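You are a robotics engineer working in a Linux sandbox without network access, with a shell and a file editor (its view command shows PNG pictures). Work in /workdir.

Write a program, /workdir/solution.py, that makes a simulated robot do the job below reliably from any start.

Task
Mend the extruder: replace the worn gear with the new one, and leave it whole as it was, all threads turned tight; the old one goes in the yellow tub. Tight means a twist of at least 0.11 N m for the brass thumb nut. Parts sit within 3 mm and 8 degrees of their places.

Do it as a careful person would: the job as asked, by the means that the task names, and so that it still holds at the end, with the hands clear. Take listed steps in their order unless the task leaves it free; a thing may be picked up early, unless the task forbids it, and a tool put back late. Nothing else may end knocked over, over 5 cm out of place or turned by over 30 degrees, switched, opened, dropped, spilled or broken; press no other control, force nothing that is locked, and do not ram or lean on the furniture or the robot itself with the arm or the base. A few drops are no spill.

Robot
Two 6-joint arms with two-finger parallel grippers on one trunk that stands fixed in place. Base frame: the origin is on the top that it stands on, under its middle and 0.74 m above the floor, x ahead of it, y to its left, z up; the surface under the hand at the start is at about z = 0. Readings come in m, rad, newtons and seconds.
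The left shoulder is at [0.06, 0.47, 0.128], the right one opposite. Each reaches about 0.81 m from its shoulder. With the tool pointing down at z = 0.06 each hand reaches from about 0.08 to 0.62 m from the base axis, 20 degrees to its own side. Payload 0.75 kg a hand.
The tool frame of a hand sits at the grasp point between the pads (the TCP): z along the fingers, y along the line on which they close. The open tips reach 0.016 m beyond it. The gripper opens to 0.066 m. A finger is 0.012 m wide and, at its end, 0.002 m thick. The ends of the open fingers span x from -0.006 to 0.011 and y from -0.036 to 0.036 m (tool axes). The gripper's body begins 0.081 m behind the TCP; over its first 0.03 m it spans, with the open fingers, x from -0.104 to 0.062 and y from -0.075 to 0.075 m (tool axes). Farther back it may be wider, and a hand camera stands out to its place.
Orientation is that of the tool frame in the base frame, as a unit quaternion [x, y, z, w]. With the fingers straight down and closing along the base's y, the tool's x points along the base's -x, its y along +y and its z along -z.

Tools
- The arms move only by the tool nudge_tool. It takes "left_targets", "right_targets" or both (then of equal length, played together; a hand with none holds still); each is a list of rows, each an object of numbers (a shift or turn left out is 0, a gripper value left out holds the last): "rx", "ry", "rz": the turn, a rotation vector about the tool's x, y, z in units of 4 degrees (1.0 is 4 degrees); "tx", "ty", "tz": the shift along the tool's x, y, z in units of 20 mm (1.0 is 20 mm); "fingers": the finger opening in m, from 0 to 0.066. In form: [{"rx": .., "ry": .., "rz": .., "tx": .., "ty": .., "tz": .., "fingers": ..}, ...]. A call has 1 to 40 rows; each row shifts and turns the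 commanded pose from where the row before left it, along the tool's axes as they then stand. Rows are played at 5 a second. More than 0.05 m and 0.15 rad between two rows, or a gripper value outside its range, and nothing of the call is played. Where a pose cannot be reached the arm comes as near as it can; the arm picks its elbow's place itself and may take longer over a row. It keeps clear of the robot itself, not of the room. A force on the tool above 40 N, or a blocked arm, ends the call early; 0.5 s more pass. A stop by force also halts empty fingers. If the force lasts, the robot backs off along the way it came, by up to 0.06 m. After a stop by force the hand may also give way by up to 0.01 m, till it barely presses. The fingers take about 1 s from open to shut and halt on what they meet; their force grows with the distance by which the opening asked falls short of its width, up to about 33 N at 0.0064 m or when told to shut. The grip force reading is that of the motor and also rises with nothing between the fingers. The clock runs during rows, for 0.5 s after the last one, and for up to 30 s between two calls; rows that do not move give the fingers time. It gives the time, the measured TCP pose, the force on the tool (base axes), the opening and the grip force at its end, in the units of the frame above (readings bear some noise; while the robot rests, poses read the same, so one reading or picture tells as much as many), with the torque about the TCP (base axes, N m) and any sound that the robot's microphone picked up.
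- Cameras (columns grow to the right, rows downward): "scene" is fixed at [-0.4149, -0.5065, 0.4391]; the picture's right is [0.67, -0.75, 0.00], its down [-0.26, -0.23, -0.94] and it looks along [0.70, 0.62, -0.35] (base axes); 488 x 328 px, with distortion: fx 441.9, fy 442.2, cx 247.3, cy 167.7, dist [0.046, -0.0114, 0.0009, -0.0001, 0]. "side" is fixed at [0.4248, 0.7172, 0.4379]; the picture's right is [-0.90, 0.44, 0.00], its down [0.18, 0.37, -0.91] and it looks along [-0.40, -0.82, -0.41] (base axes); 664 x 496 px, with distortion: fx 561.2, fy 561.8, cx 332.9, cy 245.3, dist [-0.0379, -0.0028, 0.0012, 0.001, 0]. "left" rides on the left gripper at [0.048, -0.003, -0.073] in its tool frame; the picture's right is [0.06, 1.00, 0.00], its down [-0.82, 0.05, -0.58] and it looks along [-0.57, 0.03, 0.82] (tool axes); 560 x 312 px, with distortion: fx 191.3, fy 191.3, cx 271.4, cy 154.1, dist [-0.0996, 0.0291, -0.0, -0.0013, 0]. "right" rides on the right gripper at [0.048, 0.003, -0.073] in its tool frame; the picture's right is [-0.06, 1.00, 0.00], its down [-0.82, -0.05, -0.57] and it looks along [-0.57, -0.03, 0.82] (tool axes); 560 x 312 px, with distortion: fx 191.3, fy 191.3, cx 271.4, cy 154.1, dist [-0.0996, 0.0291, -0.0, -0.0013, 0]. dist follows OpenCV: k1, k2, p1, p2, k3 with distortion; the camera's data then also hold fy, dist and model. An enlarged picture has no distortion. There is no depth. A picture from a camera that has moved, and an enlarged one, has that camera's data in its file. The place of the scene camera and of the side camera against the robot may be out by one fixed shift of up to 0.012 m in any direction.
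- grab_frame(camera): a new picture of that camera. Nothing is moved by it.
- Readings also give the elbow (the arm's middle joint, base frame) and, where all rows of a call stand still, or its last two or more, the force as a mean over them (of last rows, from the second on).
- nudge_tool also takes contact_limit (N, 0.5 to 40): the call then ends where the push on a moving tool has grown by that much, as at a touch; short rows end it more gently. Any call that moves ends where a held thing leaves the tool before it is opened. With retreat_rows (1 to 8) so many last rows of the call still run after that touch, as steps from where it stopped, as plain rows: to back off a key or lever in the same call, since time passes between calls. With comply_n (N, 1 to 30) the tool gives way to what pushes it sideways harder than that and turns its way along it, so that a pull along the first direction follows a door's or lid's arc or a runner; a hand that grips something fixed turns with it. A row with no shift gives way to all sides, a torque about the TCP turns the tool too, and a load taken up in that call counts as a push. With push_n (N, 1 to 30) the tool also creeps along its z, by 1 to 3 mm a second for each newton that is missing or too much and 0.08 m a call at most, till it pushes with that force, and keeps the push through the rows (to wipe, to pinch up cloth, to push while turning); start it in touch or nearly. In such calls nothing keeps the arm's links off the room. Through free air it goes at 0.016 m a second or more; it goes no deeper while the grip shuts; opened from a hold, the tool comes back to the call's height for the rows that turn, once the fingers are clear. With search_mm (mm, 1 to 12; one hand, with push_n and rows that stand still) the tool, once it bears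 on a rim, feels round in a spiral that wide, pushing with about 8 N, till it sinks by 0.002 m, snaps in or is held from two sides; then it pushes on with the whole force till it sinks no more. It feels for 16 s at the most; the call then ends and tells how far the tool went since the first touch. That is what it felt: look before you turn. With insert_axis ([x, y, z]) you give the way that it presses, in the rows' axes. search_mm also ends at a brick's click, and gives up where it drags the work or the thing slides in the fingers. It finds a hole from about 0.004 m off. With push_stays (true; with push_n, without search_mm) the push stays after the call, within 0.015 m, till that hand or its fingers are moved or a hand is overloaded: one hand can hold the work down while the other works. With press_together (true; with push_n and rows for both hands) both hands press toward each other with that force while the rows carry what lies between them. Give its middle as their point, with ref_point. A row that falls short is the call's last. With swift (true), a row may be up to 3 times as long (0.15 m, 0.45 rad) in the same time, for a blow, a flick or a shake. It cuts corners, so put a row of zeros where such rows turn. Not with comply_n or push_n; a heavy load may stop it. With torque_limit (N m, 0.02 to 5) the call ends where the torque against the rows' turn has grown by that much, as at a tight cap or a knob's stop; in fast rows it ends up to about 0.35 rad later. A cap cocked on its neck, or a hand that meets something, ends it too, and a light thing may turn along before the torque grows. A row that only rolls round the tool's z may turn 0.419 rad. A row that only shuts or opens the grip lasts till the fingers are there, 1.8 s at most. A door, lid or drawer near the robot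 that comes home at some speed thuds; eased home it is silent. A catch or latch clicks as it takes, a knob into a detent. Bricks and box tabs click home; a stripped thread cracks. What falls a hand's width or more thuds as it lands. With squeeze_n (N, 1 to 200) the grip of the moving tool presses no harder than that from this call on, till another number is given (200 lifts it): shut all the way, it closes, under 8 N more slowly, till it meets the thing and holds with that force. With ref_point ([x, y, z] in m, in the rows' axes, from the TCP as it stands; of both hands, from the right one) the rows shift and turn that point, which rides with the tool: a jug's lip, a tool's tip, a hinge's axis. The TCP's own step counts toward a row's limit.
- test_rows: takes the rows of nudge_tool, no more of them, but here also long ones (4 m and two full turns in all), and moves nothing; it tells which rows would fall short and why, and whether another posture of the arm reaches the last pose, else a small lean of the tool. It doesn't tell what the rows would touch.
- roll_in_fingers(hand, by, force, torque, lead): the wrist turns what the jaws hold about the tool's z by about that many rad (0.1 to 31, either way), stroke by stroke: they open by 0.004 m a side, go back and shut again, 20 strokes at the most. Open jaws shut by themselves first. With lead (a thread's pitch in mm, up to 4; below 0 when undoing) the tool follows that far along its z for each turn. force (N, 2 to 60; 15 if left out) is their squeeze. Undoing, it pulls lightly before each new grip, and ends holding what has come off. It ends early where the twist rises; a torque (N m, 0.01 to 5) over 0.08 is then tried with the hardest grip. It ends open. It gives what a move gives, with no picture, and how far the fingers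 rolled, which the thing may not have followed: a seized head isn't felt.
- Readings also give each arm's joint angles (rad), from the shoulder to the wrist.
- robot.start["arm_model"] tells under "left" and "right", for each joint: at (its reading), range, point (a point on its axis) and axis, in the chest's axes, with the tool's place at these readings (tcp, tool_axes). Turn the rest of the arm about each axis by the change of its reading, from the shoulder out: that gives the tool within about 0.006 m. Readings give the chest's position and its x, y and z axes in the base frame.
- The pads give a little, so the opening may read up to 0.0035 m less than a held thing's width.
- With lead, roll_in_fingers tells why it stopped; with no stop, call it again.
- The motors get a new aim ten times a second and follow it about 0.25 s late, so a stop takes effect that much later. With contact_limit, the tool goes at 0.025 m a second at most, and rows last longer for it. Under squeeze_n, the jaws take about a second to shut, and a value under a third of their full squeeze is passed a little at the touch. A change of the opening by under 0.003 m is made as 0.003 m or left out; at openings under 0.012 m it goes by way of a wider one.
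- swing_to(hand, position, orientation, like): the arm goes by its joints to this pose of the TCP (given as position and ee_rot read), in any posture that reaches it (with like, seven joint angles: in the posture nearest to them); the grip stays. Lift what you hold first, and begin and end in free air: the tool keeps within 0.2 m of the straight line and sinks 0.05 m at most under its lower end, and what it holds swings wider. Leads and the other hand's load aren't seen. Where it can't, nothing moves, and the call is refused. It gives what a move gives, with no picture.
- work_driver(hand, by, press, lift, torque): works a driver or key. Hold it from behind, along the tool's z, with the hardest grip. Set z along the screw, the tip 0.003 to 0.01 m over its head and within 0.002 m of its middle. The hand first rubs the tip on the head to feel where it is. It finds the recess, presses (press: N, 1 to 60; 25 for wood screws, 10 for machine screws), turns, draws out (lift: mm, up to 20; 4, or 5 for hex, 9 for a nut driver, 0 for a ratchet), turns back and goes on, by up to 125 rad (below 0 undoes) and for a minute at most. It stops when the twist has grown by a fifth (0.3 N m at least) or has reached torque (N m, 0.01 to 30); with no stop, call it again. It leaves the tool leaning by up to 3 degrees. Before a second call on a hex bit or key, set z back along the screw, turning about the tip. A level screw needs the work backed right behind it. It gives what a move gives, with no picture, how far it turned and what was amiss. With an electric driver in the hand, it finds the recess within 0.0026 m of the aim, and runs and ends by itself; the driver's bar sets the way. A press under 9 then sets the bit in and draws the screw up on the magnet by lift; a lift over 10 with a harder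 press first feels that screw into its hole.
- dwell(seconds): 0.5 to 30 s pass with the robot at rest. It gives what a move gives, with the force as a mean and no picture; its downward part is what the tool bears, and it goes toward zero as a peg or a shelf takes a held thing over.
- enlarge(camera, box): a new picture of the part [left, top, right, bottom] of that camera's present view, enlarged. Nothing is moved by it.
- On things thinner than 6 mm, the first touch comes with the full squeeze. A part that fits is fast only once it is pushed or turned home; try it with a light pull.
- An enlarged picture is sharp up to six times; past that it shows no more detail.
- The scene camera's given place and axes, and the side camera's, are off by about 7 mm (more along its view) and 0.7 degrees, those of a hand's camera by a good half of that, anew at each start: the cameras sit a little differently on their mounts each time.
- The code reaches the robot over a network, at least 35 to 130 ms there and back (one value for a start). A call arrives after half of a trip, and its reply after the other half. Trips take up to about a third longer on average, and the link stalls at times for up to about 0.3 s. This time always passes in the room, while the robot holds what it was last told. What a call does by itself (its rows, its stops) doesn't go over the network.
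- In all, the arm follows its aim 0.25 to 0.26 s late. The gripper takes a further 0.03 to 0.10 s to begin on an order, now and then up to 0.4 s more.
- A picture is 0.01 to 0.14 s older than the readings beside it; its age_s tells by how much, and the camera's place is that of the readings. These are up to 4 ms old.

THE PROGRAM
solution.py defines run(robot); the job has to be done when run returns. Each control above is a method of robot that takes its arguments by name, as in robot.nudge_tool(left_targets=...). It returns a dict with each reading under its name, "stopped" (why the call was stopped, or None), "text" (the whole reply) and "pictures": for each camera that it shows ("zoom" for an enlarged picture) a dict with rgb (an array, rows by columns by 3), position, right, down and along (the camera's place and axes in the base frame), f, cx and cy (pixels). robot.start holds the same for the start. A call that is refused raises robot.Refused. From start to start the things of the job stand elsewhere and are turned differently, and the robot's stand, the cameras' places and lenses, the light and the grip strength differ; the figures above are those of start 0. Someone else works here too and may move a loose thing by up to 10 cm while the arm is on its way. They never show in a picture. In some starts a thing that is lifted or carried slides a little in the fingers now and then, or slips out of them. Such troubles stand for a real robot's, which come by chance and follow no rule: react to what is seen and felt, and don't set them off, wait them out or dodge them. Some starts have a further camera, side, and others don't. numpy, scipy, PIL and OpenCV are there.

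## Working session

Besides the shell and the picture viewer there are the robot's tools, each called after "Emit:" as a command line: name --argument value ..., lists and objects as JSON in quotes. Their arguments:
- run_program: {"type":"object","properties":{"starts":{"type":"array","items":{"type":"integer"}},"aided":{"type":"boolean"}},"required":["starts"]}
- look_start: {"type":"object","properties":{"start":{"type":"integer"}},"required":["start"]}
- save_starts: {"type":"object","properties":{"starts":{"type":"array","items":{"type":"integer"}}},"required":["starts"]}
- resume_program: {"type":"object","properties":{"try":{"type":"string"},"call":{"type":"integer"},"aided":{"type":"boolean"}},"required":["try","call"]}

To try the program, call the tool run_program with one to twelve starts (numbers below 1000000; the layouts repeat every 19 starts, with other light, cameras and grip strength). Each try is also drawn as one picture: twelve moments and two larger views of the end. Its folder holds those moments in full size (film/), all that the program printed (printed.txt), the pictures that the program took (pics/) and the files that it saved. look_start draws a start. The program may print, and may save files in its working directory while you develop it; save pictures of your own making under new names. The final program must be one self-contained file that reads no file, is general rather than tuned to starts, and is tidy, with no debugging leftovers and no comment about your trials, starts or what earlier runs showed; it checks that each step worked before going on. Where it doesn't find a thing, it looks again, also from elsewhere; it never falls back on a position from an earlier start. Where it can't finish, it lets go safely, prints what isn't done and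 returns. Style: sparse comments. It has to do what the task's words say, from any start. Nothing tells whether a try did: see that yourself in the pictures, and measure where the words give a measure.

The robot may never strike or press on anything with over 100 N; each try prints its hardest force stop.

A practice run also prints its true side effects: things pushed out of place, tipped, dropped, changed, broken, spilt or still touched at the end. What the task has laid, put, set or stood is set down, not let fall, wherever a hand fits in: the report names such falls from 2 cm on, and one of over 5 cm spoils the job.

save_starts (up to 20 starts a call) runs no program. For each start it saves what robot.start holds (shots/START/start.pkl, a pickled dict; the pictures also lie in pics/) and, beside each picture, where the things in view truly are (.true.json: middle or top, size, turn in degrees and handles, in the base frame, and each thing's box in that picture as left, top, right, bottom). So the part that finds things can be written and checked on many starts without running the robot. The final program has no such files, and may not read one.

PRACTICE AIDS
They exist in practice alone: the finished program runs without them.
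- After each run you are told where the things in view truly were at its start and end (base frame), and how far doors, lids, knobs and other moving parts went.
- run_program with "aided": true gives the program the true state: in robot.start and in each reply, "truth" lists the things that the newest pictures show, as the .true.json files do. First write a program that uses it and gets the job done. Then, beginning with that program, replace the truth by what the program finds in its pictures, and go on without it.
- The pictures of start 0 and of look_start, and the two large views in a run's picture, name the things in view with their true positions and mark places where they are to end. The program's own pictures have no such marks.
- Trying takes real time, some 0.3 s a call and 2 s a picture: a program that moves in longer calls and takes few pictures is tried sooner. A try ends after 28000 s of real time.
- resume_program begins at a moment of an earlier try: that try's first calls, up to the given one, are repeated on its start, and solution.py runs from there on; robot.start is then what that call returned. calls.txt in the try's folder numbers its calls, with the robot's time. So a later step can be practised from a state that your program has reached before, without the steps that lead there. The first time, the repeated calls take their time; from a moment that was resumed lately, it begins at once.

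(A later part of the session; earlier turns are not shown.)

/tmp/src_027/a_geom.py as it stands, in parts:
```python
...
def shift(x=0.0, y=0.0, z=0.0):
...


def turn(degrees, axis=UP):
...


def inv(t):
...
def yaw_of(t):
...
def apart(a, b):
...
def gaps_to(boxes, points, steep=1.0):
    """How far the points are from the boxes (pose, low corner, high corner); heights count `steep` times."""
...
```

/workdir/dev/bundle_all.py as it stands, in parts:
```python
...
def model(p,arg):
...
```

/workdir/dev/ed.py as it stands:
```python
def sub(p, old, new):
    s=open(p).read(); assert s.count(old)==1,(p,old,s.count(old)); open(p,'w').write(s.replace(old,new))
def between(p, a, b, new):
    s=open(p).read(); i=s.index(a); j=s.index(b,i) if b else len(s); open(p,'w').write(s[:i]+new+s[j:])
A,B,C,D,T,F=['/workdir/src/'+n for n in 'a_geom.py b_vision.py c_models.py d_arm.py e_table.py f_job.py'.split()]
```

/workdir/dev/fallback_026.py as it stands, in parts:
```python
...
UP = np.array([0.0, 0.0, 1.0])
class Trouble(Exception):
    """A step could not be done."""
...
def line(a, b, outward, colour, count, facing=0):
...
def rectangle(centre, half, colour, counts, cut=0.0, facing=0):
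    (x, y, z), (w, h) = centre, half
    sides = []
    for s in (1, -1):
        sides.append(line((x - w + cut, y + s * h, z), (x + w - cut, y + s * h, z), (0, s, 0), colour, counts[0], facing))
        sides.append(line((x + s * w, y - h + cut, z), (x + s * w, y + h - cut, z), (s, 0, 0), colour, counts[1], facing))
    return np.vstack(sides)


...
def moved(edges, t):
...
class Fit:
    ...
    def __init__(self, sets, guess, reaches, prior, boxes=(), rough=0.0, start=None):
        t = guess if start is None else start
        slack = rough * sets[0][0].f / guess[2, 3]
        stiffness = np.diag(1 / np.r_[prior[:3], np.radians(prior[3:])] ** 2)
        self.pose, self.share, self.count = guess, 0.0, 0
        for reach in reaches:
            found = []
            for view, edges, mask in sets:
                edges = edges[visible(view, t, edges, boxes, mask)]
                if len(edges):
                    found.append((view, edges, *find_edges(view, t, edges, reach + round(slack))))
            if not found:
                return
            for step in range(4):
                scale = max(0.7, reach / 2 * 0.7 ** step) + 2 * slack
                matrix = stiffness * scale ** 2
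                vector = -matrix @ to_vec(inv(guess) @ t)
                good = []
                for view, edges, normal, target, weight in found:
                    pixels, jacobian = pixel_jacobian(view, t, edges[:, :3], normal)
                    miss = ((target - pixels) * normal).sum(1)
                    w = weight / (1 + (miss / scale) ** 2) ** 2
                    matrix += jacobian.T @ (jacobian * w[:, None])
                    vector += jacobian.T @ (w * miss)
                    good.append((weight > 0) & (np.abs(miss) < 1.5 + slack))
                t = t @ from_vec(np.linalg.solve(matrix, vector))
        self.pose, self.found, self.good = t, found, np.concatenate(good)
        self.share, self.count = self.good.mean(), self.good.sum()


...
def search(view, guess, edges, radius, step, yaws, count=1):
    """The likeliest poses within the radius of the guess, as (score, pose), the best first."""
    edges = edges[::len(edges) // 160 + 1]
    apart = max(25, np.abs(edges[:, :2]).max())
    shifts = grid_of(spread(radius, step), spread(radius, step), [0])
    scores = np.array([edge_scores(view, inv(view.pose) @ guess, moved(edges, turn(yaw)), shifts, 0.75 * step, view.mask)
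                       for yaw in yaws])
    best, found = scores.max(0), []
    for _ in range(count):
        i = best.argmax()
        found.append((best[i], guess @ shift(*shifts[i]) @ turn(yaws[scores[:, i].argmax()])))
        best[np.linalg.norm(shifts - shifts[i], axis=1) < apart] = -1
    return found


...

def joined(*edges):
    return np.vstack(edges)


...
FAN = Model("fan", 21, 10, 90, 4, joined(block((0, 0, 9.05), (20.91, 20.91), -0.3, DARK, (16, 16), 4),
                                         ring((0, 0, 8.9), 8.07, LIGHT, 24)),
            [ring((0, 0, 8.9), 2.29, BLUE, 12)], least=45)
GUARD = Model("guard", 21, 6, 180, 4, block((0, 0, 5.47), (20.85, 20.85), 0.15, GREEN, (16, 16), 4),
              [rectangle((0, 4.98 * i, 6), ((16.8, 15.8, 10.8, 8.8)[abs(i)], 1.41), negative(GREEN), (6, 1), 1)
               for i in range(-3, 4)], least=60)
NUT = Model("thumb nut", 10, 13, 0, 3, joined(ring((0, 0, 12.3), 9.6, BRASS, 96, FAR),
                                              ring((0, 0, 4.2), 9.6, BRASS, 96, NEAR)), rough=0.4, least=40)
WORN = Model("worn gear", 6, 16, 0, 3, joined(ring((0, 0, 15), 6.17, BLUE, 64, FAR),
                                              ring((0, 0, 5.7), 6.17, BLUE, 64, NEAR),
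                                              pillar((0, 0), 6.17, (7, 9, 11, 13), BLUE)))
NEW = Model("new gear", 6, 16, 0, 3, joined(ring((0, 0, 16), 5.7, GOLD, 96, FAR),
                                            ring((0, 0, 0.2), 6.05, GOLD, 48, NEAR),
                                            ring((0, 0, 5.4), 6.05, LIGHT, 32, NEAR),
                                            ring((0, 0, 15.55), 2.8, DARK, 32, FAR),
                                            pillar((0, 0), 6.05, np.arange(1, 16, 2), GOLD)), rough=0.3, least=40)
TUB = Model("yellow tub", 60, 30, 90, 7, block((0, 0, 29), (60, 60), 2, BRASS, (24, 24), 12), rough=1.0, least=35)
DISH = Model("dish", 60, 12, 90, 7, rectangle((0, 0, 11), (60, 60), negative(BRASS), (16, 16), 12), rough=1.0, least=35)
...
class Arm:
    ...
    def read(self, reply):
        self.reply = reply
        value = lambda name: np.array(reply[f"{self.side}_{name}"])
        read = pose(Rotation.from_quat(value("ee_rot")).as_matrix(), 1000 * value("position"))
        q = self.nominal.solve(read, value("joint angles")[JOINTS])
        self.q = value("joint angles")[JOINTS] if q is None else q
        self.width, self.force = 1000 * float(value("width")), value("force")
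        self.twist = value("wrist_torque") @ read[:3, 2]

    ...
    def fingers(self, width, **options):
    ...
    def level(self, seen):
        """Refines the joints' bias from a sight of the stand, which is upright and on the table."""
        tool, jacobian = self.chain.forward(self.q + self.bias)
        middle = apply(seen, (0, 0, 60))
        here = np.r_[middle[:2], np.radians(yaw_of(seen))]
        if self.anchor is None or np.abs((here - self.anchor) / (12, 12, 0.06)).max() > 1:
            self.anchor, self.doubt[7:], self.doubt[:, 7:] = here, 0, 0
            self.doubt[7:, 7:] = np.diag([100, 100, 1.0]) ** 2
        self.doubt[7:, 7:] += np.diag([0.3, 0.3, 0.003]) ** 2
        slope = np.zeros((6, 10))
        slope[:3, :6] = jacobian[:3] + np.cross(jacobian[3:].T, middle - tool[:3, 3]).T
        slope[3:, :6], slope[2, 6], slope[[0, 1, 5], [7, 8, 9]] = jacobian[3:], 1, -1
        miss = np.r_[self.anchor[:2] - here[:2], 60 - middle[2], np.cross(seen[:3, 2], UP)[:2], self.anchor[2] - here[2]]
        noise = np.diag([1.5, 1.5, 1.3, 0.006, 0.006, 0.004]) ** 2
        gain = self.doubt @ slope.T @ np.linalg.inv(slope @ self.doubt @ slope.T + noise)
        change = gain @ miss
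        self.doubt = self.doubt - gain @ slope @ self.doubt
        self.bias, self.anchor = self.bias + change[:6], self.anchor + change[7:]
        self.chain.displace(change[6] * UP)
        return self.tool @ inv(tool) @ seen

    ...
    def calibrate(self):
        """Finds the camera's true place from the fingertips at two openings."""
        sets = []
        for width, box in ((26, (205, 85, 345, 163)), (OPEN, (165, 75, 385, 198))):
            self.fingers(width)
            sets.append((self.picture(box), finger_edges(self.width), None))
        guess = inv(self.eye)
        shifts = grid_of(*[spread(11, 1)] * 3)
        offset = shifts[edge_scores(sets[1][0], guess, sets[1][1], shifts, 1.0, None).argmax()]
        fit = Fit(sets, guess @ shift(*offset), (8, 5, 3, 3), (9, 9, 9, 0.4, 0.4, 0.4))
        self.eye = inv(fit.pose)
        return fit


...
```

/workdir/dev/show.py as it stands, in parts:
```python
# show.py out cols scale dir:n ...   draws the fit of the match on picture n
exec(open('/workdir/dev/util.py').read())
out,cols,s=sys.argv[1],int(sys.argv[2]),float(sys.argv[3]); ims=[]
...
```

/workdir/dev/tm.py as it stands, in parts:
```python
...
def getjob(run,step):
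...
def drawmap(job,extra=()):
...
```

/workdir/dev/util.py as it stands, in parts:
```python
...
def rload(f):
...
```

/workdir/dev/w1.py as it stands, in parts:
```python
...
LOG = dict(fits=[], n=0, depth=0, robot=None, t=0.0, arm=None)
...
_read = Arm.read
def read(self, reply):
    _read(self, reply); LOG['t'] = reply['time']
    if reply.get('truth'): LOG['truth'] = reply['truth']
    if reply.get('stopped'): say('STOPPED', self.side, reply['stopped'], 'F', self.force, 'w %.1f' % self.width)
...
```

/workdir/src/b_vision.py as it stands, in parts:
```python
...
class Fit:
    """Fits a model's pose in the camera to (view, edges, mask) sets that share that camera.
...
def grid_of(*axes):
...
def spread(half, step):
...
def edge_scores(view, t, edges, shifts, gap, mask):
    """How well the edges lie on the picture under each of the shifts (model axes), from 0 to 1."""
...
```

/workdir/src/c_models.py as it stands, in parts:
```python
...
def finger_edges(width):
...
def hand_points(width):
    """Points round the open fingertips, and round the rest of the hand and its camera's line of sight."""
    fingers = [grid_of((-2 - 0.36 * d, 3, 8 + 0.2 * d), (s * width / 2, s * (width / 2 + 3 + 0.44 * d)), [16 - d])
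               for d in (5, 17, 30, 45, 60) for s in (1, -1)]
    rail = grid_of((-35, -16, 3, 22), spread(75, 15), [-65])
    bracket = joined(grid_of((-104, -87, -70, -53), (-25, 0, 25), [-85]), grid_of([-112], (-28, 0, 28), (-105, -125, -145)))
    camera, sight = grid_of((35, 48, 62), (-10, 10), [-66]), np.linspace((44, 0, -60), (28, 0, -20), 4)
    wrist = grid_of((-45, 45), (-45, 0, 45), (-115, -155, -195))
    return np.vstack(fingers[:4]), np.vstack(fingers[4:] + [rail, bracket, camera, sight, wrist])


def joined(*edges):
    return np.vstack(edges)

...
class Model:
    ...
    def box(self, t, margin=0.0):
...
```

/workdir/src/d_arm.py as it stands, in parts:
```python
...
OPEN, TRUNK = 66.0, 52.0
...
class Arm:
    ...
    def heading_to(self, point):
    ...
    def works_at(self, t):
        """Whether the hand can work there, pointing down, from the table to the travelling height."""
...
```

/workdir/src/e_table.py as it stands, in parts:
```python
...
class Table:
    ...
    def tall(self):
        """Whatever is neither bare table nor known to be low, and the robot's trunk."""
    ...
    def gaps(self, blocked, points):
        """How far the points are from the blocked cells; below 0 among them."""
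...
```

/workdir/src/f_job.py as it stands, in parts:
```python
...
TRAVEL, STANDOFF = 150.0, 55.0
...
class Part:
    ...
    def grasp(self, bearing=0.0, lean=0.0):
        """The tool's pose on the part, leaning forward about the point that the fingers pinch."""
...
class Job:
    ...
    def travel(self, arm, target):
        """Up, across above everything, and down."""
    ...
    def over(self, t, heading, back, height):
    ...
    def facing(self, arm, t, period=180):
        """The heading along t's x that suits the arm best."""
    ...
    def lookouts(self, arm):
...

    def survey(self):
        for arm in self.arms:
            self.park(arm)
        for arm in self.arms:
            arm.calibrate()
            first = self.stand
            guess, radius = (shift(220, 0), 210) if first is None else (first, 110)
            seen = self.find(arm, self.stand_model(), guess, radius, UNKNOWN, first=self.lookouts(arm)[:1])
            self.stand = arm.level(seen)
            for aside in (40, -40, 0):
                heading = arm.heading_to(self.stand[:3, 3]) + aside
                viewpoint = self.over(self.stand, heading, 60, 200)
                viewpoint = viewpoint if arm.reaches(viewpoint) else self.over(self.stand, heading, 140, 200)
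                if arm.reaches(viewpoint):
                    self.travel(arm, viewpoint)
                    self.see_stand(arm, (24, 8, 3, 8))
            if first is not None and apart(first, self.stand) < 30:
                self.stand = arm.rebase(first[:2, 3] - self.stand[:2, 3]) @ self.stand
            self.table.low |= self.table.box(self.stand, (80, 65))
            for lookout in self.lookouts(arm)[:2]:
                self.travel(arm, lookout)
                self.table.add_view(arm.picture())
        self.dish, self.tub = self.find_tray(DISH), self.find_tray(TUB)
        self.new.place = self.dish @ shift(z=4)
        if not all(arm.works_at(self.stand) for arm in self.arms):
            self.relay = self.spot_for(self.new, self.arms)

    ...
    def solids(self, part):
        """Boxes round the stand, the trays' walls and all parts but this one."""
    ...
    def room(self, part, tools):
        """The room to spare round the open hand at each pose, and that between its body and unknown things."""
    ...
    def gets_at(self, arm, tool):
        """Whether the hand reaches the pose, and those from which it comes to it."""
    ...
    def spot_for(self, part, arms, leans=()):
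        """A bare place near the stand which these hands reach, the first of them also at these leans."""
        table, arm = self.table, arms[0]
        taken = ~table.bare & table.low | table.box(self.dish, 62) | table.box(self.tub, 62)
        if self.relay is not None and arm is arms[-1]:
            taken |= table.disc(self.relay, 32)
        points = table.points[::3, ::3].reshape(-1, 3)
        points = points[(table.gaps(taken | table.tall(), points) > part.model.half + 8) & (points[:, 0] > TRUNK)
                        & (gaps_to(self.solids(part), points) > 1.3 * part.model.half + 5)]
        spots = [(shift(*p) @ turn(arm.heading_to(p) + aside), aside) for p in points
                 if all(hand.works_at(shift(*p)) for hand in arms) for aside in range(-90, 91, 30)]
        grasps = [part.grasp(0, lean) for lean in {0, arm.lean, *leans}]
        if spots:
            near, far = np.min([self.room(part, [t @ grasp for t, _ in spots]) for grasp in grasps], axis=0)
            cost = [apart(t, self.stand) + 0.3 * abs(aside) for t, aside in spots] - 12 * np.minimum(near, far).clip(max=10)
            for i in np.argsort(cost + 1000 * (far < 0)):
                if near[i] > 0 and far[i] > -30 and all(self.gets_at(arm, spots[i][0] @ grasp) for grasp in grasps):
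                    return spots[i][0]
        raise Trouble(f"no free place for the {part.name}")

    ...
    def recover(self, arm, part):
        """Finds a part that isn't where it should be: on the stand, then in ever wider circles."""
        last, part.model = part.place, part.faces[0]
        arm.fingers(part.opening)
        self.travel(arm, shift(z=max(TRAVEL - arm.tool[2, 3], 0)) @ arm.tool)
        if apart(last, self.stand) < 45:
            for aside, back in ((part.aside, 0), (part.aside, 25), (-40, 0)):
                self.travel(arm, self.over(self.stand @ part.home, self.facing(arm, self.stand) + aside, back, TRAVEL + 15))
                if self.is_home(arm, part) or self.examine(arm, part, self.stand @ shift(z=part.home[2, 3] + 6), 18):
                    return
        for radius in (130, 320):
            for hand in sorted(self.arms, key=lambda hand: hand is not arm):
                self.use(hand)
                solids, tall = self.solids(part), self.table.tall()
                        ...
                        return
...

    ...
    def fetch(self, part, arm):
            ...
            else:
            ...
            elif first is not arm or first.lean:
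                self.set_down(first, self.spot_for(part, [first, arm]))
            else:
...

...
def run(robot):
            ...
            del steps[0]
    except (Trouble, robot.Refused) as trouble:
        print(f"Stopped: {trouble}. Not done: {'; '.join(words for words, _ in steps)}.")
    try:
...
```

```bash
cd /workdir; show(){ n=$(grep -n "$2" runs/029_start$1/printed.txt | head -1 | cut -d: -f1); echo "== $1"; sed -n "$((n-$3)),$((n+$4))p" runs/029_start$1/printed.txt | cut -c1-200; }; show 8 "no free place" 14 2; show 11 "no free place" 12 3; show 17 "no free place" 12 3; show 9 "met something" 9 1; show 15 "has slipped" 8 8
```

```text
== 8
 459 c289  p076 examine (118.6 -206.6 5.0 y80.0 t0.0) True 0.00 (115.8 -205.4 5.9 y167.3 t3.7) | 0.87 (117.1 -204.9 2.6 y76.7 t0.9)
 459 c289 DROP heat  p75-76 true [96. 63.  6.] t180 found [97. 64.  8.] t1 BACK
 459 c289 grasp_for heat sink R
 459 c289  -> right aside -90 lean -0 room [-10.03  36.94]
 459 c289 pick_up R heat sink (-0.0 -3.0 18.0 y-90.0 t180.0)
 476 c294  p077 heat sink ok sh 0.89 n 93 (116.9 -203.9 1.6 y76.8 t0.9) d [ 0.95  0.38 -0.99 -0.69  0.23  0.03]
 478 c296  p078 heat sink ok sh 0.87 n 90 (115.9 -202.2 0.5 y77.2 t1.1) d [ 1.47  1.42 -1.03  0.11  0.2   0.43]
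 480 c298  settle 2 True [-0.19 -0.94  1.88  0.2   0.1   0.  ]
 495 c311  descend 13 [ 0.33  0.85 -4.52]
 495 c311  grip R heat sink (115.9 -202.2 0.5 y77.2 t1.1)
 497 c312   -> True w 41.3 F [-1.3  0.3  1.7] held (2.6 0.0 21.0 y-90.0 t179.9)
 498 c314  p079 heat sink ok sh 0.71 n 62 (115.8 -198.7 28.8 y77.6 t0.5) d [ 0.19  0.96 -0.86  0.58 -0.82  0.41]
 498 c314 turn_over R
 498 c314  spot_for heat sink [R] (41.0, -49.0)
 498 c314   TROUBLE no free place for the heat sink
 498 c314 spot_for heat sink [R]
 498 c314  -> (190.0 -165.0 0.0 y95.9 t0.0)
== 11
 812 c420 DROP fan p67-178 true [ -50. -242.    5.] t0 found [ -48. -242.    6.] t1
 812 c420 grasp_for fan R
 812 c420  -> left aside 89 lean 30 room [13. -2.]
 812 c420 pick_up L fan (-0.0 -9.1 16.8 y-90.0 t150.0)
 838 c426  p179 fan ok sh 1.00 n 100 (8.5 170.0 2.5 y77.6 t2.2) d [ 7.66 -4.49  1.05  1.52 -1.56 -1.07]
 840 c428  p180 fan ok sh 1.00 n 100 (8.7 169.6 2.9 y77.7 t0.8) d [-0.38 -0.26  0.43 -1.65  0.42  0.07]
 841 c429  settle 1 True [ 1.13 -0.29  0.61 -0.19 -0.28 -0.07]
 849 c436  descend 7 [1.05 1.08 0.46]
 849 c436  grip L fan (8.7 169.6 2.9 y77.7 t0.8)
 851 c437   -> True w 41.6 F [ 0.4 -0.6 -0.2] held (-1.0 0.0 18.5 y-90.3 t150.1)
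 852 c439  p181 fan ok sh 1.00 n 80 (10.4 169.2 32.0 y77.3 t0.5) d [ 0.07 -0.01 -0.19 -0.04  0.04  0.01]
 852 c439 spot_for fan [L,R]
 852 c439  TROUBLE no free place for the fan
 852 c439 spot_for fan [L]
 852 c439  -> (205.0 90.0 0.0 y-9.1 t0.0)
 852 c439 set_down L (205.0 90.0 0.0 y-9.1 t0.0)
== 17
 917 c529 DROP fan p135-145 true [-80. -19.  12.] t19 found [-82. -20.  11.] t19
 917 c529 grasp_for fan R
 917 c529  -> left aside -51 lean 15 room [ 3.18 -2.  ]
 917 c529 pick_up L fan (-6.3 0.0 18.0 y180.0 t165.0)
 932 c534  p146 fan ok sh 0.94 n 94 (244.6 42.8 8.7 y63.5 t19.0) d [-2.52  2.3  -0.39  0.84 -0.05  0.68]
 934 c536  p147 fan ok sh 1.00 n 100 (244.4 42.7 8.2 y63.4 t19.1) d [-0.05  0.2  -0.51 -0.17  0.05 -0.13]
 936 c538  settle 2 True [-0.22  0.86  0.71 -0.26 -0.07  0.17]
 940 c541  descend 3 [ 0.48 -0.02  0.57]
 940 c541  grip L fan (244.4 42.7 8.2 y63.4 t19.1)
 941 c542   -> True w 41.6 F [-2.   2.7  0.3] held (0.3 0.0 18.7 y179.8 t165.0)
 943 c544  p148 fan ok sh 1.00 n 82 (245.8 42.6 35.4 y64.0 t18.8) d [-0.12 -0.13  0.59 -0.43  0.03  0.03]
 943 c544 spot_for fan [L,R]
 943 c544  TROUBLE no free place for the fan
 943 c544 spot_for fan [L]
 943 c544  -> (235.0 105.0 0.0 y-124.4 t0.0)
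 943 c544 set_down L (235.0 105.0 0.0 y-124.4 t0.0)
== 9
 908 c589  p159 examine (196.6 65.5 98.0 y58.0 t0.4) False 0.00 (201.4 70.5 91.6 y149.6 t6.1)
 918 c593  p161 examine (87.0 28.7 5.0 y30.0 t0.0) True 0.92 (86.1 19.5 -2.8 y33.9 t5.4)
 918 c593 DROP guard p151-161 true [ 94. -71.   3.] t180 found [ 97. -70.   0.] t5
 918 c593 grasp_for guard L
 918 c593  -> left aside 121 lean 15 room [-17.07 -17.98]
 918 c593 pick_up L guard (6.3 0.0 17.3 y-0.0 t165.0)
 935 c598  p162 guard ok sh 1.00 n 162 (85.6 24.2 0.4 y32.6 t1.1) d [ 2.49  4.02  3.26  2.67  3.41 -1.44]
 937 c600  p163 guard ok sh 1.00 n 162 (85.2 24.7 -0.4 y32.8 t0.9) d [-0.05  0.65 -0.79  0.75  0.04  0.13]
 954 c612  STOPPED left stopped in row 4 (left hand): the force on the tool passed its limit at 42 N (the readings are from after the stop); the commanded pose is now the measured one F [-1.1  5.   0.
 955 c613  TROUBLE the left hand has met something
 955 c613 recover L guard
== 15
1686 c797  descend 1 [ 0.6  -0.48  0.25]
1686 c797  grip L guard (326.0 75.6 0.0 y153.7 t0.0)
1687 c798   -> True w 41.5 F [-0.6  1.9  0.7] held (1.6 0.0 17.4 y179.9 t179.7)
1689 c800  p273 guard ok sh 0.99 n 142 (325.5 75.5 28.6 y153.5 t0.5) d [ 0.64 -0.06  0.17 -0.08 -0.14 -0.02]
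1689 c800 put_on L guard
1695 c804  p274 extruder ok sh 0.91 n 104 (222.0 28.8 0.7 y39.2 t0.1) d [-0.05 -0.39  0.67 -0.1  -0.09 -0.05]
1696 c806  p275 guard ok sh 0.99 n 143 (221.9 28.8 115.0 y38.8 t0.5) d [ 0.09  0.06 -0.01  0.11  0.5  -0.07]
1696 c807  p276 extruder ok sh 0.97 n 105 (222.0 29.3 1.0 y39.2 t0.2) d [ 0.39  0.32  0.98 -0.03 -0.17  0.05]
1703 c812  TROUBLE the guard has slipped out of the fingers
1703 c812 recover L guard
1704 c813  STOPPED left stopped in row 1 (left hand): the held thing left the tool; the commanded pose is now the measured one F [-0.3  0.1 -0.4] w 0.0
1705 c814  TROUBLE the left hand has met something
1705 c814 DROP guard p277-276 true [-0. -0. 95.] t0 found LOST
1705 c814 recover L guard
1708 c817  is_home L guard
1708 c818   p277 extruder ok sh 0.97 n 312 (222.3 28.6 0.0 y39.5 t0.5) d [-0.23 -0.69 -0.95 -0.31  0.47  0.32]
1708 c819   p278 guard ok sh 0.98 n 158 (222.5 29.2 91.9 y39.4 t0.4) d [-0.03 -0.27 -0.1   0.36  0.09 -0.1 ]
```

```bash
cd /workdir && cat > dev/tg.py <<'EOF'
__name__='cap'
exec(open('/workdir/dev/tm.py').read().split("if __name__")[0])
job=getjob('029_start8',5); part=job.plates[0]; job.mounted.remove(part); part.place=shift(115,-202,0)
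arm=job.arms[1]; ex=[]
for a in job.arms:
    try: t=job.spot_for(part,[a],(41,-49)); ex.append(t); print(a.side,t[:2,3],yaw_of(t)-a.heading_to(t[:3,3]))
    except Trouble as e: print(a.side,e)
table=job.table
taken = ~table.bare & table.low | table.box(job.dish, 62) | table.box(job.tub, 62)
points = table.points[::3, ::3].reshape(-1, 3)
points = points[(table.gaps(taken | table.tall(), points) > part.model.half + 8)& (gaps_to(job.solids(part), points) > 1.3 * part.model.half + 5)]
spots = [(shift(*p) @ turn(arm.heading_to(p) + aside), aside) for p in points if arm.works_at(shift(*p)) for aside in range(-150, 151, 30)]
grasps=[part.grasp(0,l) for l in (0,41,-49)]
near, far = np.min([job.room(part, [t @ g for t, _ in spots]) for g in grasps], axis=0)
for i in np.flatnonzero((near>-3)&(far>-40))[::3][:60]:
    print(spots[i][0][:2,3],spots[i][1],'%.0f %.0f'%(near[i],far[i]),[int(job.gets_at(arm,spots[i][0]@g)) for g in grasps],end=' | ')
cv2.imwrite('/workdir/pics/m.png',drawmap(job,ex))
EOF
python3 dev/tg.py
```

```text
left [250. 120.] 90.0
right no free place for the heat sink
[-200. -465.] -120 3 -40 [0, 1, 0] | [-200. -240.] -120 3 -37 [1, 1, 1] | [-200. -240.] 60 3 -32 [1, 1, 1] | [-200. -225.] 0 3 -27 [1, 0, 0] | [-200. -210.] -150 3 -27 [1, 1, 0] | [-200. -210.] 30 3 -27 [1, 0, 1] | [-200. -195.] -120 3 -17 [1, 1, 1] | [-200. -195.] 60 3 -17 [1, 1, 1] | [-200. -180.] -90 3 -39 [1, 1, 1] | [-185. -255.] 0 0 -37 [1, 0, 0] | [-185. -240.] 30 -2 -32 [1, 1, 1] | [-185. -225.] -120 3 -27 [1, 1, 1] | [-185. -225.] 60 3 -27 [1, 1, 1] | [-185. -210.] 0 3 -25 [1, 0, 0] | [-185. -195.] -150 3 -18 [1, 1, 0] | [-185. -195.] 30 3 -18 [1, 0, 1] | [-185. -180.] -150 3 -18 [1, 1, 0] | [-185. -180.] 30 3 -18 [1, 0, 1] | [-185. -165.] -150 0 -18 [1, 0, 0] | [-170. -240.] -30 3 -36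 [1, 1, 0] | [-170. -240.] 150 3 -33 [1, 0, 0] | [-170. -225.] -30 3 -39 [1, 1, 1] | [-170. -225.] 60 3 -27 [1, 1, 1] | [-170. -210.] -120 3 -12 [1, 1, 1] | [-170. -210.] 60 3 -12 [1, 1, 1] | [-170. -195.] 30 3 -18 [1, 0, 1] | [-170. -180.] -150 3 -18 [1, 1, 0] | [-170. -180.] 60 3 -18 [1, 1, 1] | [-170. -165.] 30 3 -18 [1, 0, 1] | [-155. -255.] -60 0 -39 [1, 1, 0] | [-155. -240.] 0 -2 -34 [1, 1, 0] | [-155. -240.] 150 3 -35 [1, 0, 0] | [-155. -225.] -30 3 -33 [1, 1, 1] | [-155. -225.] 60 3 -28 [1, 1, 1] | [-155. -210.] -120 3 -17 [1, 1, 1] | [-155. -210.] 30 3 -18 [1, 1, 1] | [-155. -195.] -120 3 -12 [1, 1, 1] | [-155. -195.] 90 0 -39 [1, 1, 1] | [-155. -180.] 30 3 -18 [1, 0, 1] | [-155. -165.] -120 3 -18 [1, 1, 1] | [-155. -150.] -120 3 -18 [1, 1, 1] | [-155. -135.] 60 3 -18 [1, 1, 1] | [-140. -255.] -60 3 -39 [1, 1, 0] | [-140. -240.] -120 -2 -32 [1, 1, 1] | [-140. -240.] 60 -2 -34 [1, 1, 1] | [-140. -225.] -120 3 -32 [1, 1, 1] | [-140. -225.] 30 3 -23 [1, 1, 1] | [-140. -210.] -150 3 -17 [1, 1, 0] | [-140. -210.] 30 3 -18 [1, 1, 1] | [-140. -195.] -120 3 -12 [1, 1, 1] | [-140. -195.] 60 3 -12 [1, 1, 1] | [-140. -180.] 30 3 -18 [1, 1, 1] | [-140. -165.] -120 3 -17 [1, 1, 1] | [-140. -150.] -120 3 -17 [1, 1, 1] | [-140. -135.] 60 3 -21 [1, 1, 1] | [-125. -255.] -30 -2 -35 [1, 1, 0] | [-125. -240.] -120 -2 -34 [1, 1, 1] | [-125. -240.] 0 3 -29 [1, 1, 0] | [-125. -240.] 150 3 -34 [1, 0, 1] | [-125. -225.] -30 3 -35 [1, 1, 1] | 
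```

View /workdir/pics/m.png

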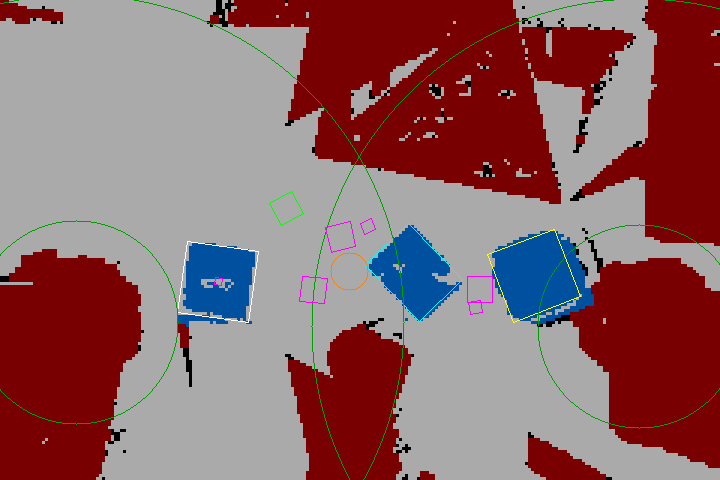

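```bash
cd /workdir && python3 - <<'EOF'
exec(open('/workdir/dev/ed.py').read())
sub(F," > part.model.half + 8) & (points[:, 0] > TRUNK)\n"," > part.model.half + 8)\n")
sub(F,'''            cost = [apart(t, self.stand) + 0.3 * abs(aside) for t, aside in spots] - 12 * np.minimum(near, far).clip(max=10)
            for i in np.argsort(cost + 1000 * (far < 0)):
''','''            cost = [apart(t, self.stand) + 0.3 * abs(aside) + 500 * (t[0, 3] < TRUNK) for t, aside in spots]
            for i in np.argsort(cost - 12 * np.minimum(near, far).clip(max=10) + 1000 * (far < 0)):
''')
sub(F,"self.spot_for(part, [first, arm]))","self.spot_for(part, [first] if first.lean else [first, arm]))")
EOF
grep -H "has slipped" runs/0[12]*/printed.txt | sed -E 's/^runs\/([0-9]+)_start([0-9]+).*the ([a-z ]+) has slipped.*/\1_\2 \3/' | uniq | tr '\n' ';'; echo; for f in runs/01[89]*/printed.txt runs/02[1-4]*/printed.txt; do grep -H -B4 "STOPPED" $f | grep "put_on\|take_off\|set_down\|pick_up\|see_tub\|STOPPED" | cut -c1-100; done | head -40
```

```text
024_68 guard;024_73 heat sink;027_1 heat sink;027_7 heat sink;runs/027_start7/printed.txt:    raise Trouble(f"the {part.name} has slipped out of the fingers");027_7 heat sink;runs/027_start7/printed.txt:heat sink has slipped out of the fingers;028_12 guard;028_5 guard;028_8 fan;029_15 guard;
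runs/018_start38/printed.txt- 508 c303 put_on R heat sink
runs/018_start38/printed.txt: 510 c304  STOPPED right stopped in row 1 (right hand): the held thing 
runs/018_start42/printed.txt: 563 c369  STOPPED right stopped in row 7 (right hand): the held thing 
runs/019_start38/printed.txt- 308 c176 set_down R (70.0 -210.0 0.0 y59.4 t0.0)
runs/019_start38/printed.txt: 315 c180  STOPPED right stopped in row 5 (right hand): the held thing 
runs/021_start45/printed.txt- 473 c294 put_on L heat sink
runs/021_start45/printed.txt: 476 c295  STOPPED left stopped in row 8 (left hand): the held thing le
runs/021_start54/printed.txt- 270 c166 set_down L (235.0 120.0 0.0 y-3.4 t0.0)
runs/021_start54/printed.txt: 276 c168  STOPPED left stopped in row 17 (left hand): the held thing l
runs/021_start54/printed.txt- 598 c403 put_on L guard
runs/021_start54/printed.txt: 601 c404  STOPPED left stopped in row 11 (left hand): the held thing l
runs/023_start63/printed.txt: 475 c298  STOPPED left stopped in row 4 (left hand): the held thing le
runs/023_start63/printed.txt: 476 c299  STOPPED left stopped (left hand): the held thing left the to
runs/024_start68/printed.txt- 554 c387 put_on R guard
runs/024_start68/printed.txt: 559 c390  STOPPED right stopped in row 1 (right hand): the held thing 
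runs/024_start73/printed.txt- 422 c285 put_on L heat sink
runs/024_start73/printed.txt: 424 c286  STOPPED left stopped in row 1 (left hand): the held thing le
```

```bash
cd /workdir && for r in 018_start42 019_start38 021_start54 023_start63; do n=$(grep -n STOPPED runs/$r/printed.txt | head -1 | cut -d: -f1); echo "== $r"; head -$n runs/$r/printed.txt | grep "grip " | tail -1 | cut -c1-80; done; for d in runs/0*; do grep -l "left the tool\|slipped" $d/printed.txt $d/calls.txt 2>/dev/null; done | tr '\n' ' '; head -5 runs/026_start75/calls.txt
```

```text
== 018_start42
 520 c332  grip R guard (85.5 -177.9 0.4 y23.7 t0.0)
== 019_start38
 304 c174  grip R guard (194.6 -2.0 92.1 y136.6 t0.1)
== 021_start54
 266 c164  grip L guard (253.7 0.9 92.3 y83.2 t0.3)
== 023_start63
 471 c296  grip L heat sink (111.7 281.9 3.6 y106.8 t0.0)
runs/018_start38/printed.txt runs/018_start42/printed.txt runs/019_start38/printed.txt runs/021_start45/printed.txt runs/021_start54/printed.txt runs/023_start63/printed.txt runs/024_start68/printed.txt runs/024_start73/printed.txt runs/027_start1/printed.txt runs/027_start7/printed.txt runs/028_start12/printed.txt runs/028_start5/printed.txt runs/028_start8/printed.txt runs/029_start15/printed.txt 1 0.8 s swing_to
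2 1.6 s swing_to
3 3.4 s nudge_tool
4 5.9 s nudge_tool
5 7.9 s nudge_tool
```

```bash
cd /workdir && cat src/*.py > /tmp/all.py && awk 'length>120{print FILENAME": "FNR": "length}' src/*.py; python3 -m pyflakes /tmp/all.py 2>&1 | head; python3 - <<'EOF'
import ast,re,collections
s=open('/tmp/all.py').read(); t=ast.parse(s)
words=collections.Counter(re.findall(r'[A-Za-z_]\w*',s))
names=set()
for n in ast.walk(t):
    if isinstance(n,(ast.FunctionDef,ast.ClassDef)): names.add(n.name)
    if isinstance(n,ast.Name) and isinstance(n.ctx,ast.Store): names.add(n.id)
    if isinstance(n,ast.Attribute) and isinstance(n.ctx,ast.Store): names.add(n.attr)
    if isinstance(n,ast.arg): names.add(n.arg)
print([n for n in names if words[n]<2])
loads={n.attr for n in ast.walk(t) if isinstance(n,ast.Attribute) and isinstance(n.ctx,ast.Load)}
print({n.attr for n in ast.walk(t) if isinstance(n,ast.Attribute) and isinstance(n.ctx,ast.Store)}-loads)
print(len(s.splitlines()))
EOF
```

```text
src/b_vision.py: 59: 122
src/b_vision.py: 60: 122
src/b_vision.py: 224: 121
src/c_models.py: 36: 124
src/d_arm.py: 258: 121
src/f_job.py: 503: 124
python3.13: No module named pyflakes
[]
{'found', 'force'}
1436
```

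```bash
cd /workdir && grep -n "found\|\.good" dev/show.py dev/util.py | head; python3 - <<'EOF'
__name__='x'
exec(open('/workdir/dev/util.py').read())
out=[]
for run in sorted(glob.glob('/workdir/runs/02[34789]_*'))[::2]:
    ps=[rload(f) for f in sorted(glob.glob(run+'/p00[12].pkl'))]
    sets=[(p['v'],finger_edges(p['width']),None) for p in ps]
    guess=inv(ps[0]['eye']); shifts=grid_of(*[spread(11,1)]*3)
    offset=shifts[edge_scores(sets[1][0],guess,sets[1][1],shifts,1.0,None).argmax()]
    fit=Fit(sets,guess@shift(*offset),(8,5,3,3),(9,9,9,.4,.4,.4)); out.append('%.2f/%.0f'%(fit.share,np.linalg.norm((inv(guess)@fit.pose)[:3,3])))
print(' '.join(out))
EOF
```

```text
1.00/6 0.99/4 0.99/10 0.99/6 1.00/5 1.00/8 1.00/6 1.00/5 1.00/7 1.00/2 1.00/5 1.00/6 1.00/8 1.00/6 1.00/6 1.00/10 1.00/4 1.00/1 1.00/6 1.00/7 1.00/3 1.00/6 1.00/10 1.00/7
```

```bash
cd /workdir && python3 - <<'EOF'
exec(open('/workdir/dev/ed.py').read())
sub(B,'''    (x, y, z), (w, h) = centre, half
    sides = []
    for s in (1, -1):
        sides.append(line((x - w + cut, y + s * h, z), (x + w - cut, y + s * h, z), (0, s, 0), colour, counts[0], facing))
        sides.append(line((x + s * w, y - h + cut, z), (x + s * w, y + h - cut, z), (s, 0, 0), colour, counts[1], facing))
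    return np.vstack(sides)
''','''    (w, h), sides = half, []
    for s in (1, -1):
        sides.append(line((cut - w, s * h, 0), (w - cut, s * h, 0), (0, s, 0), colour, counts[0], facing))
        sides.append(line((s * w, cut - h, 0), (s * w, h - cut, 0), (s, 0, 0), colour, counts[1], facing))
    return moved(np.vstack(sides), shift(*centre))
''')
sub(B,'''    scores = np.array([edge_scores(view, inv(view.pose) @ guess, moved(edges, turn(yaw)), shifts, 0.75 * step, view.mask)
                       for yaw in yaws])
''','''    t = inv(view.pose) @ guess
    scores = np.array([edge_scores(view, t, moved(edges, turn(yaw)), shifts, 0.75 * step, view.mask) for yaw in yaws])
''')
sub(B,'''        self.pose, self.found, self.good = t, found, np.concatenate(good)
        self.share, self.count = self.good.mean(), self.good.sum()
''','''        good = np.concatenate(good)
        self.pose, self.share, self.count = t, good.mean(), good.sum()
''')
between(C,"    rail = grid_of((-35","def joined(",'''    rail = grid_of((-35, -16, 3, 22), spread(75, 15), [-65])
    bracket = grid_of((-104, -87, -70, -53), (-25, 0, 25), [-85])
    bracket_end = grid_of([-112], (-28, 0, 28), (-105, -125, -145))
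    camera, sight = grid_of((35, 48, 62), (-10, 10), [-66]), np.linspace((44, 0, -60), (28, 0, -20), 4)
    wrist = grid_of((-45, 45), (-45, 0, 45), (-115, -155, -195))
    return joined(*fingers[:4]), joined(*fingers[4:], rail, bracket, bracket_end, camera, sight, wrist)


''')
sub(C,"def joined(*edges):\n    return np.vstack(edges)\n","def joined(*arrays):\n    return np.vstack(arrays)\n")
sub(D,'''        self.width, self.force = 1000 * float(value("width")), value("force")
''','''        self.width = 1000 * float(value("width"))
''')
sub(D,'''        miss = np.r_[self.anchor[:2] - here[:2], 60 - middle[2], np.cross(seen[:3, 2], UP)[:2], self.anchor[2] - here[2]]
''','''        off = self.anchor - here
        miss = np.r_[off[:2], 60 - middle[2], np.cross(seen[:3, 2], UP)[:2], off[2]]
''')
sub(D,'''"""Finds the camera's true place from the fingertips at two openings."""''','''"""Finds the camera's true place from the fingertips at two openings; tells whether they were seen."""''')
sub(D,'''        self.eye = inv(fit.pose)
        return fit
''','''        if fit.share > 0.7:
            self.eye = inv(fit.pose)
        return fit.share > 0.7
''')
sub(F,'''    def survey(self):
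''','''    def calibrate(self, arm):
        for lookout in self.lookouts(arm)[1:]:
            self.travel(arm, lookout)
            if arm.calibrate():
                return
        raise Trouble(f"the {arm.side} camera doesn't show the fingertips")

    def survey(self):
''')
sub(F,"            arm.calibrate()\n            first","            self.calibrate(arm)\n            first")
sub(F,'''                self.travel(arm, self.over(self.stand @ part.home, self.facing(arm, self.stand) + aside, back, TRAVEL + 15))
''','''                heading = self.facing(arm, self.stand) + aside
                self.travel(arm, self.over(self.stand @ part.home, heading, back, TRAVEL + 15))
''')
sub(F,'''    except (Trouble, robot.Refused) as trouble:
        print(f"Stopped''','''    except Exception as trouble:
        print(f"Stopped''')
sub(F,'''    except (Trouble, robot.Refused) as trouble:
        print(f"The hand''','''    except Exception as trouble:
        print(f"The hand''')
s=open('dev/w1.py').read()
s=s.replace("    _read(self, reply); LOG['t'] = reply['time']","    _read(self, reply); LOG['t'] = reply['time']; self.force = np.array(reply[self.side + '_force'])")
open('dev/w1.py','w').write(s)
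EOF
cat src/*.py > /tmp/all.py; awk 'length>120{print FILENAME": "FNR": "length}' src/*.py
python3 - <<'EOF'
import numpy as np
a={};b={}
exec(open('/tmp/all.py').read(),a); exec(open('/workdir/dev/fallback_026.py').read(),b)
for n in 'SINK FAN GUARD NUT WORN NEW TUB DISH'.split(): print(n,np.abs(a[n].edges-b[n].edges).max(),end='; ')
print(np.abs(a['stand_model']([]).edges-b['stand_model']([]).edges).max())
EOF
sed -n '/def survey/,/def find_tray/p' src/f_job.py
```

```text
SINK 8.881784197001252e-16; FAN 0.0; GUARD 0.0; NUT 0.0; WORN 0.0; NEW 0.0; TUB 0.0; DISH 0.0; 0.0
    def survey(self):
        for arm in self.arms:
            self.park(arm)
        for arm in self.arms:
            self.calibrate(arm)
            first = self.stand
            guess, radius = (shift(220, 0), 210) if first is None else (first, 110)
            seen = self.find(arm, self.stand_model(), guess, radius, UNKNOWN, first=self.lookouts(arm)[:1])
            self.stand = arm.level(seen)
            for aside in (40, -40, 0):
                heading = arm.heading_to(self.stand[:3, 3]) + aside
                viewpoint = self.over(self.stand, heading, 60, 200)
                viewpoint = viewpoint if arm.reaches(viewpoint) else self.over(self.stand, heading, 140, 200)
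                if arm.reaches(viewpoint):
                    self.travel(arm, viewpoint)
                    self.see_stand(arm, (24, 8, 3, 8))
            if first is not None and apart(first, self.stand) < 30:
                self.stand = arm.rebase(first[:2, 3] - self.stand[:2, 3]) @ self.stand
            self.table.low |= self.table.box(self.stand, (80, 65))
            for lookout in self.lookouts(arm)[:2]:
                self.travel(arm, lookout)
                self.table.add_view(arm.picture())
        self.dish, self.tub = self.find_tray(DISH), self.find_tray(TUB)
        self.new.place = self.dish @ shift(z=4)
        if not all(arm.works_at(self.stand) for arm in self.arms):
            self.relay = self.spot_for(self.new, self.arms)

    def find_tray(self, model):
```

```bash
cd /workdir && cat src/*.py > solution.py && python3 -c "exec(open('solution.py').read())" && cp solution.py dev/clean_030.py
```

```text
(no output)
```

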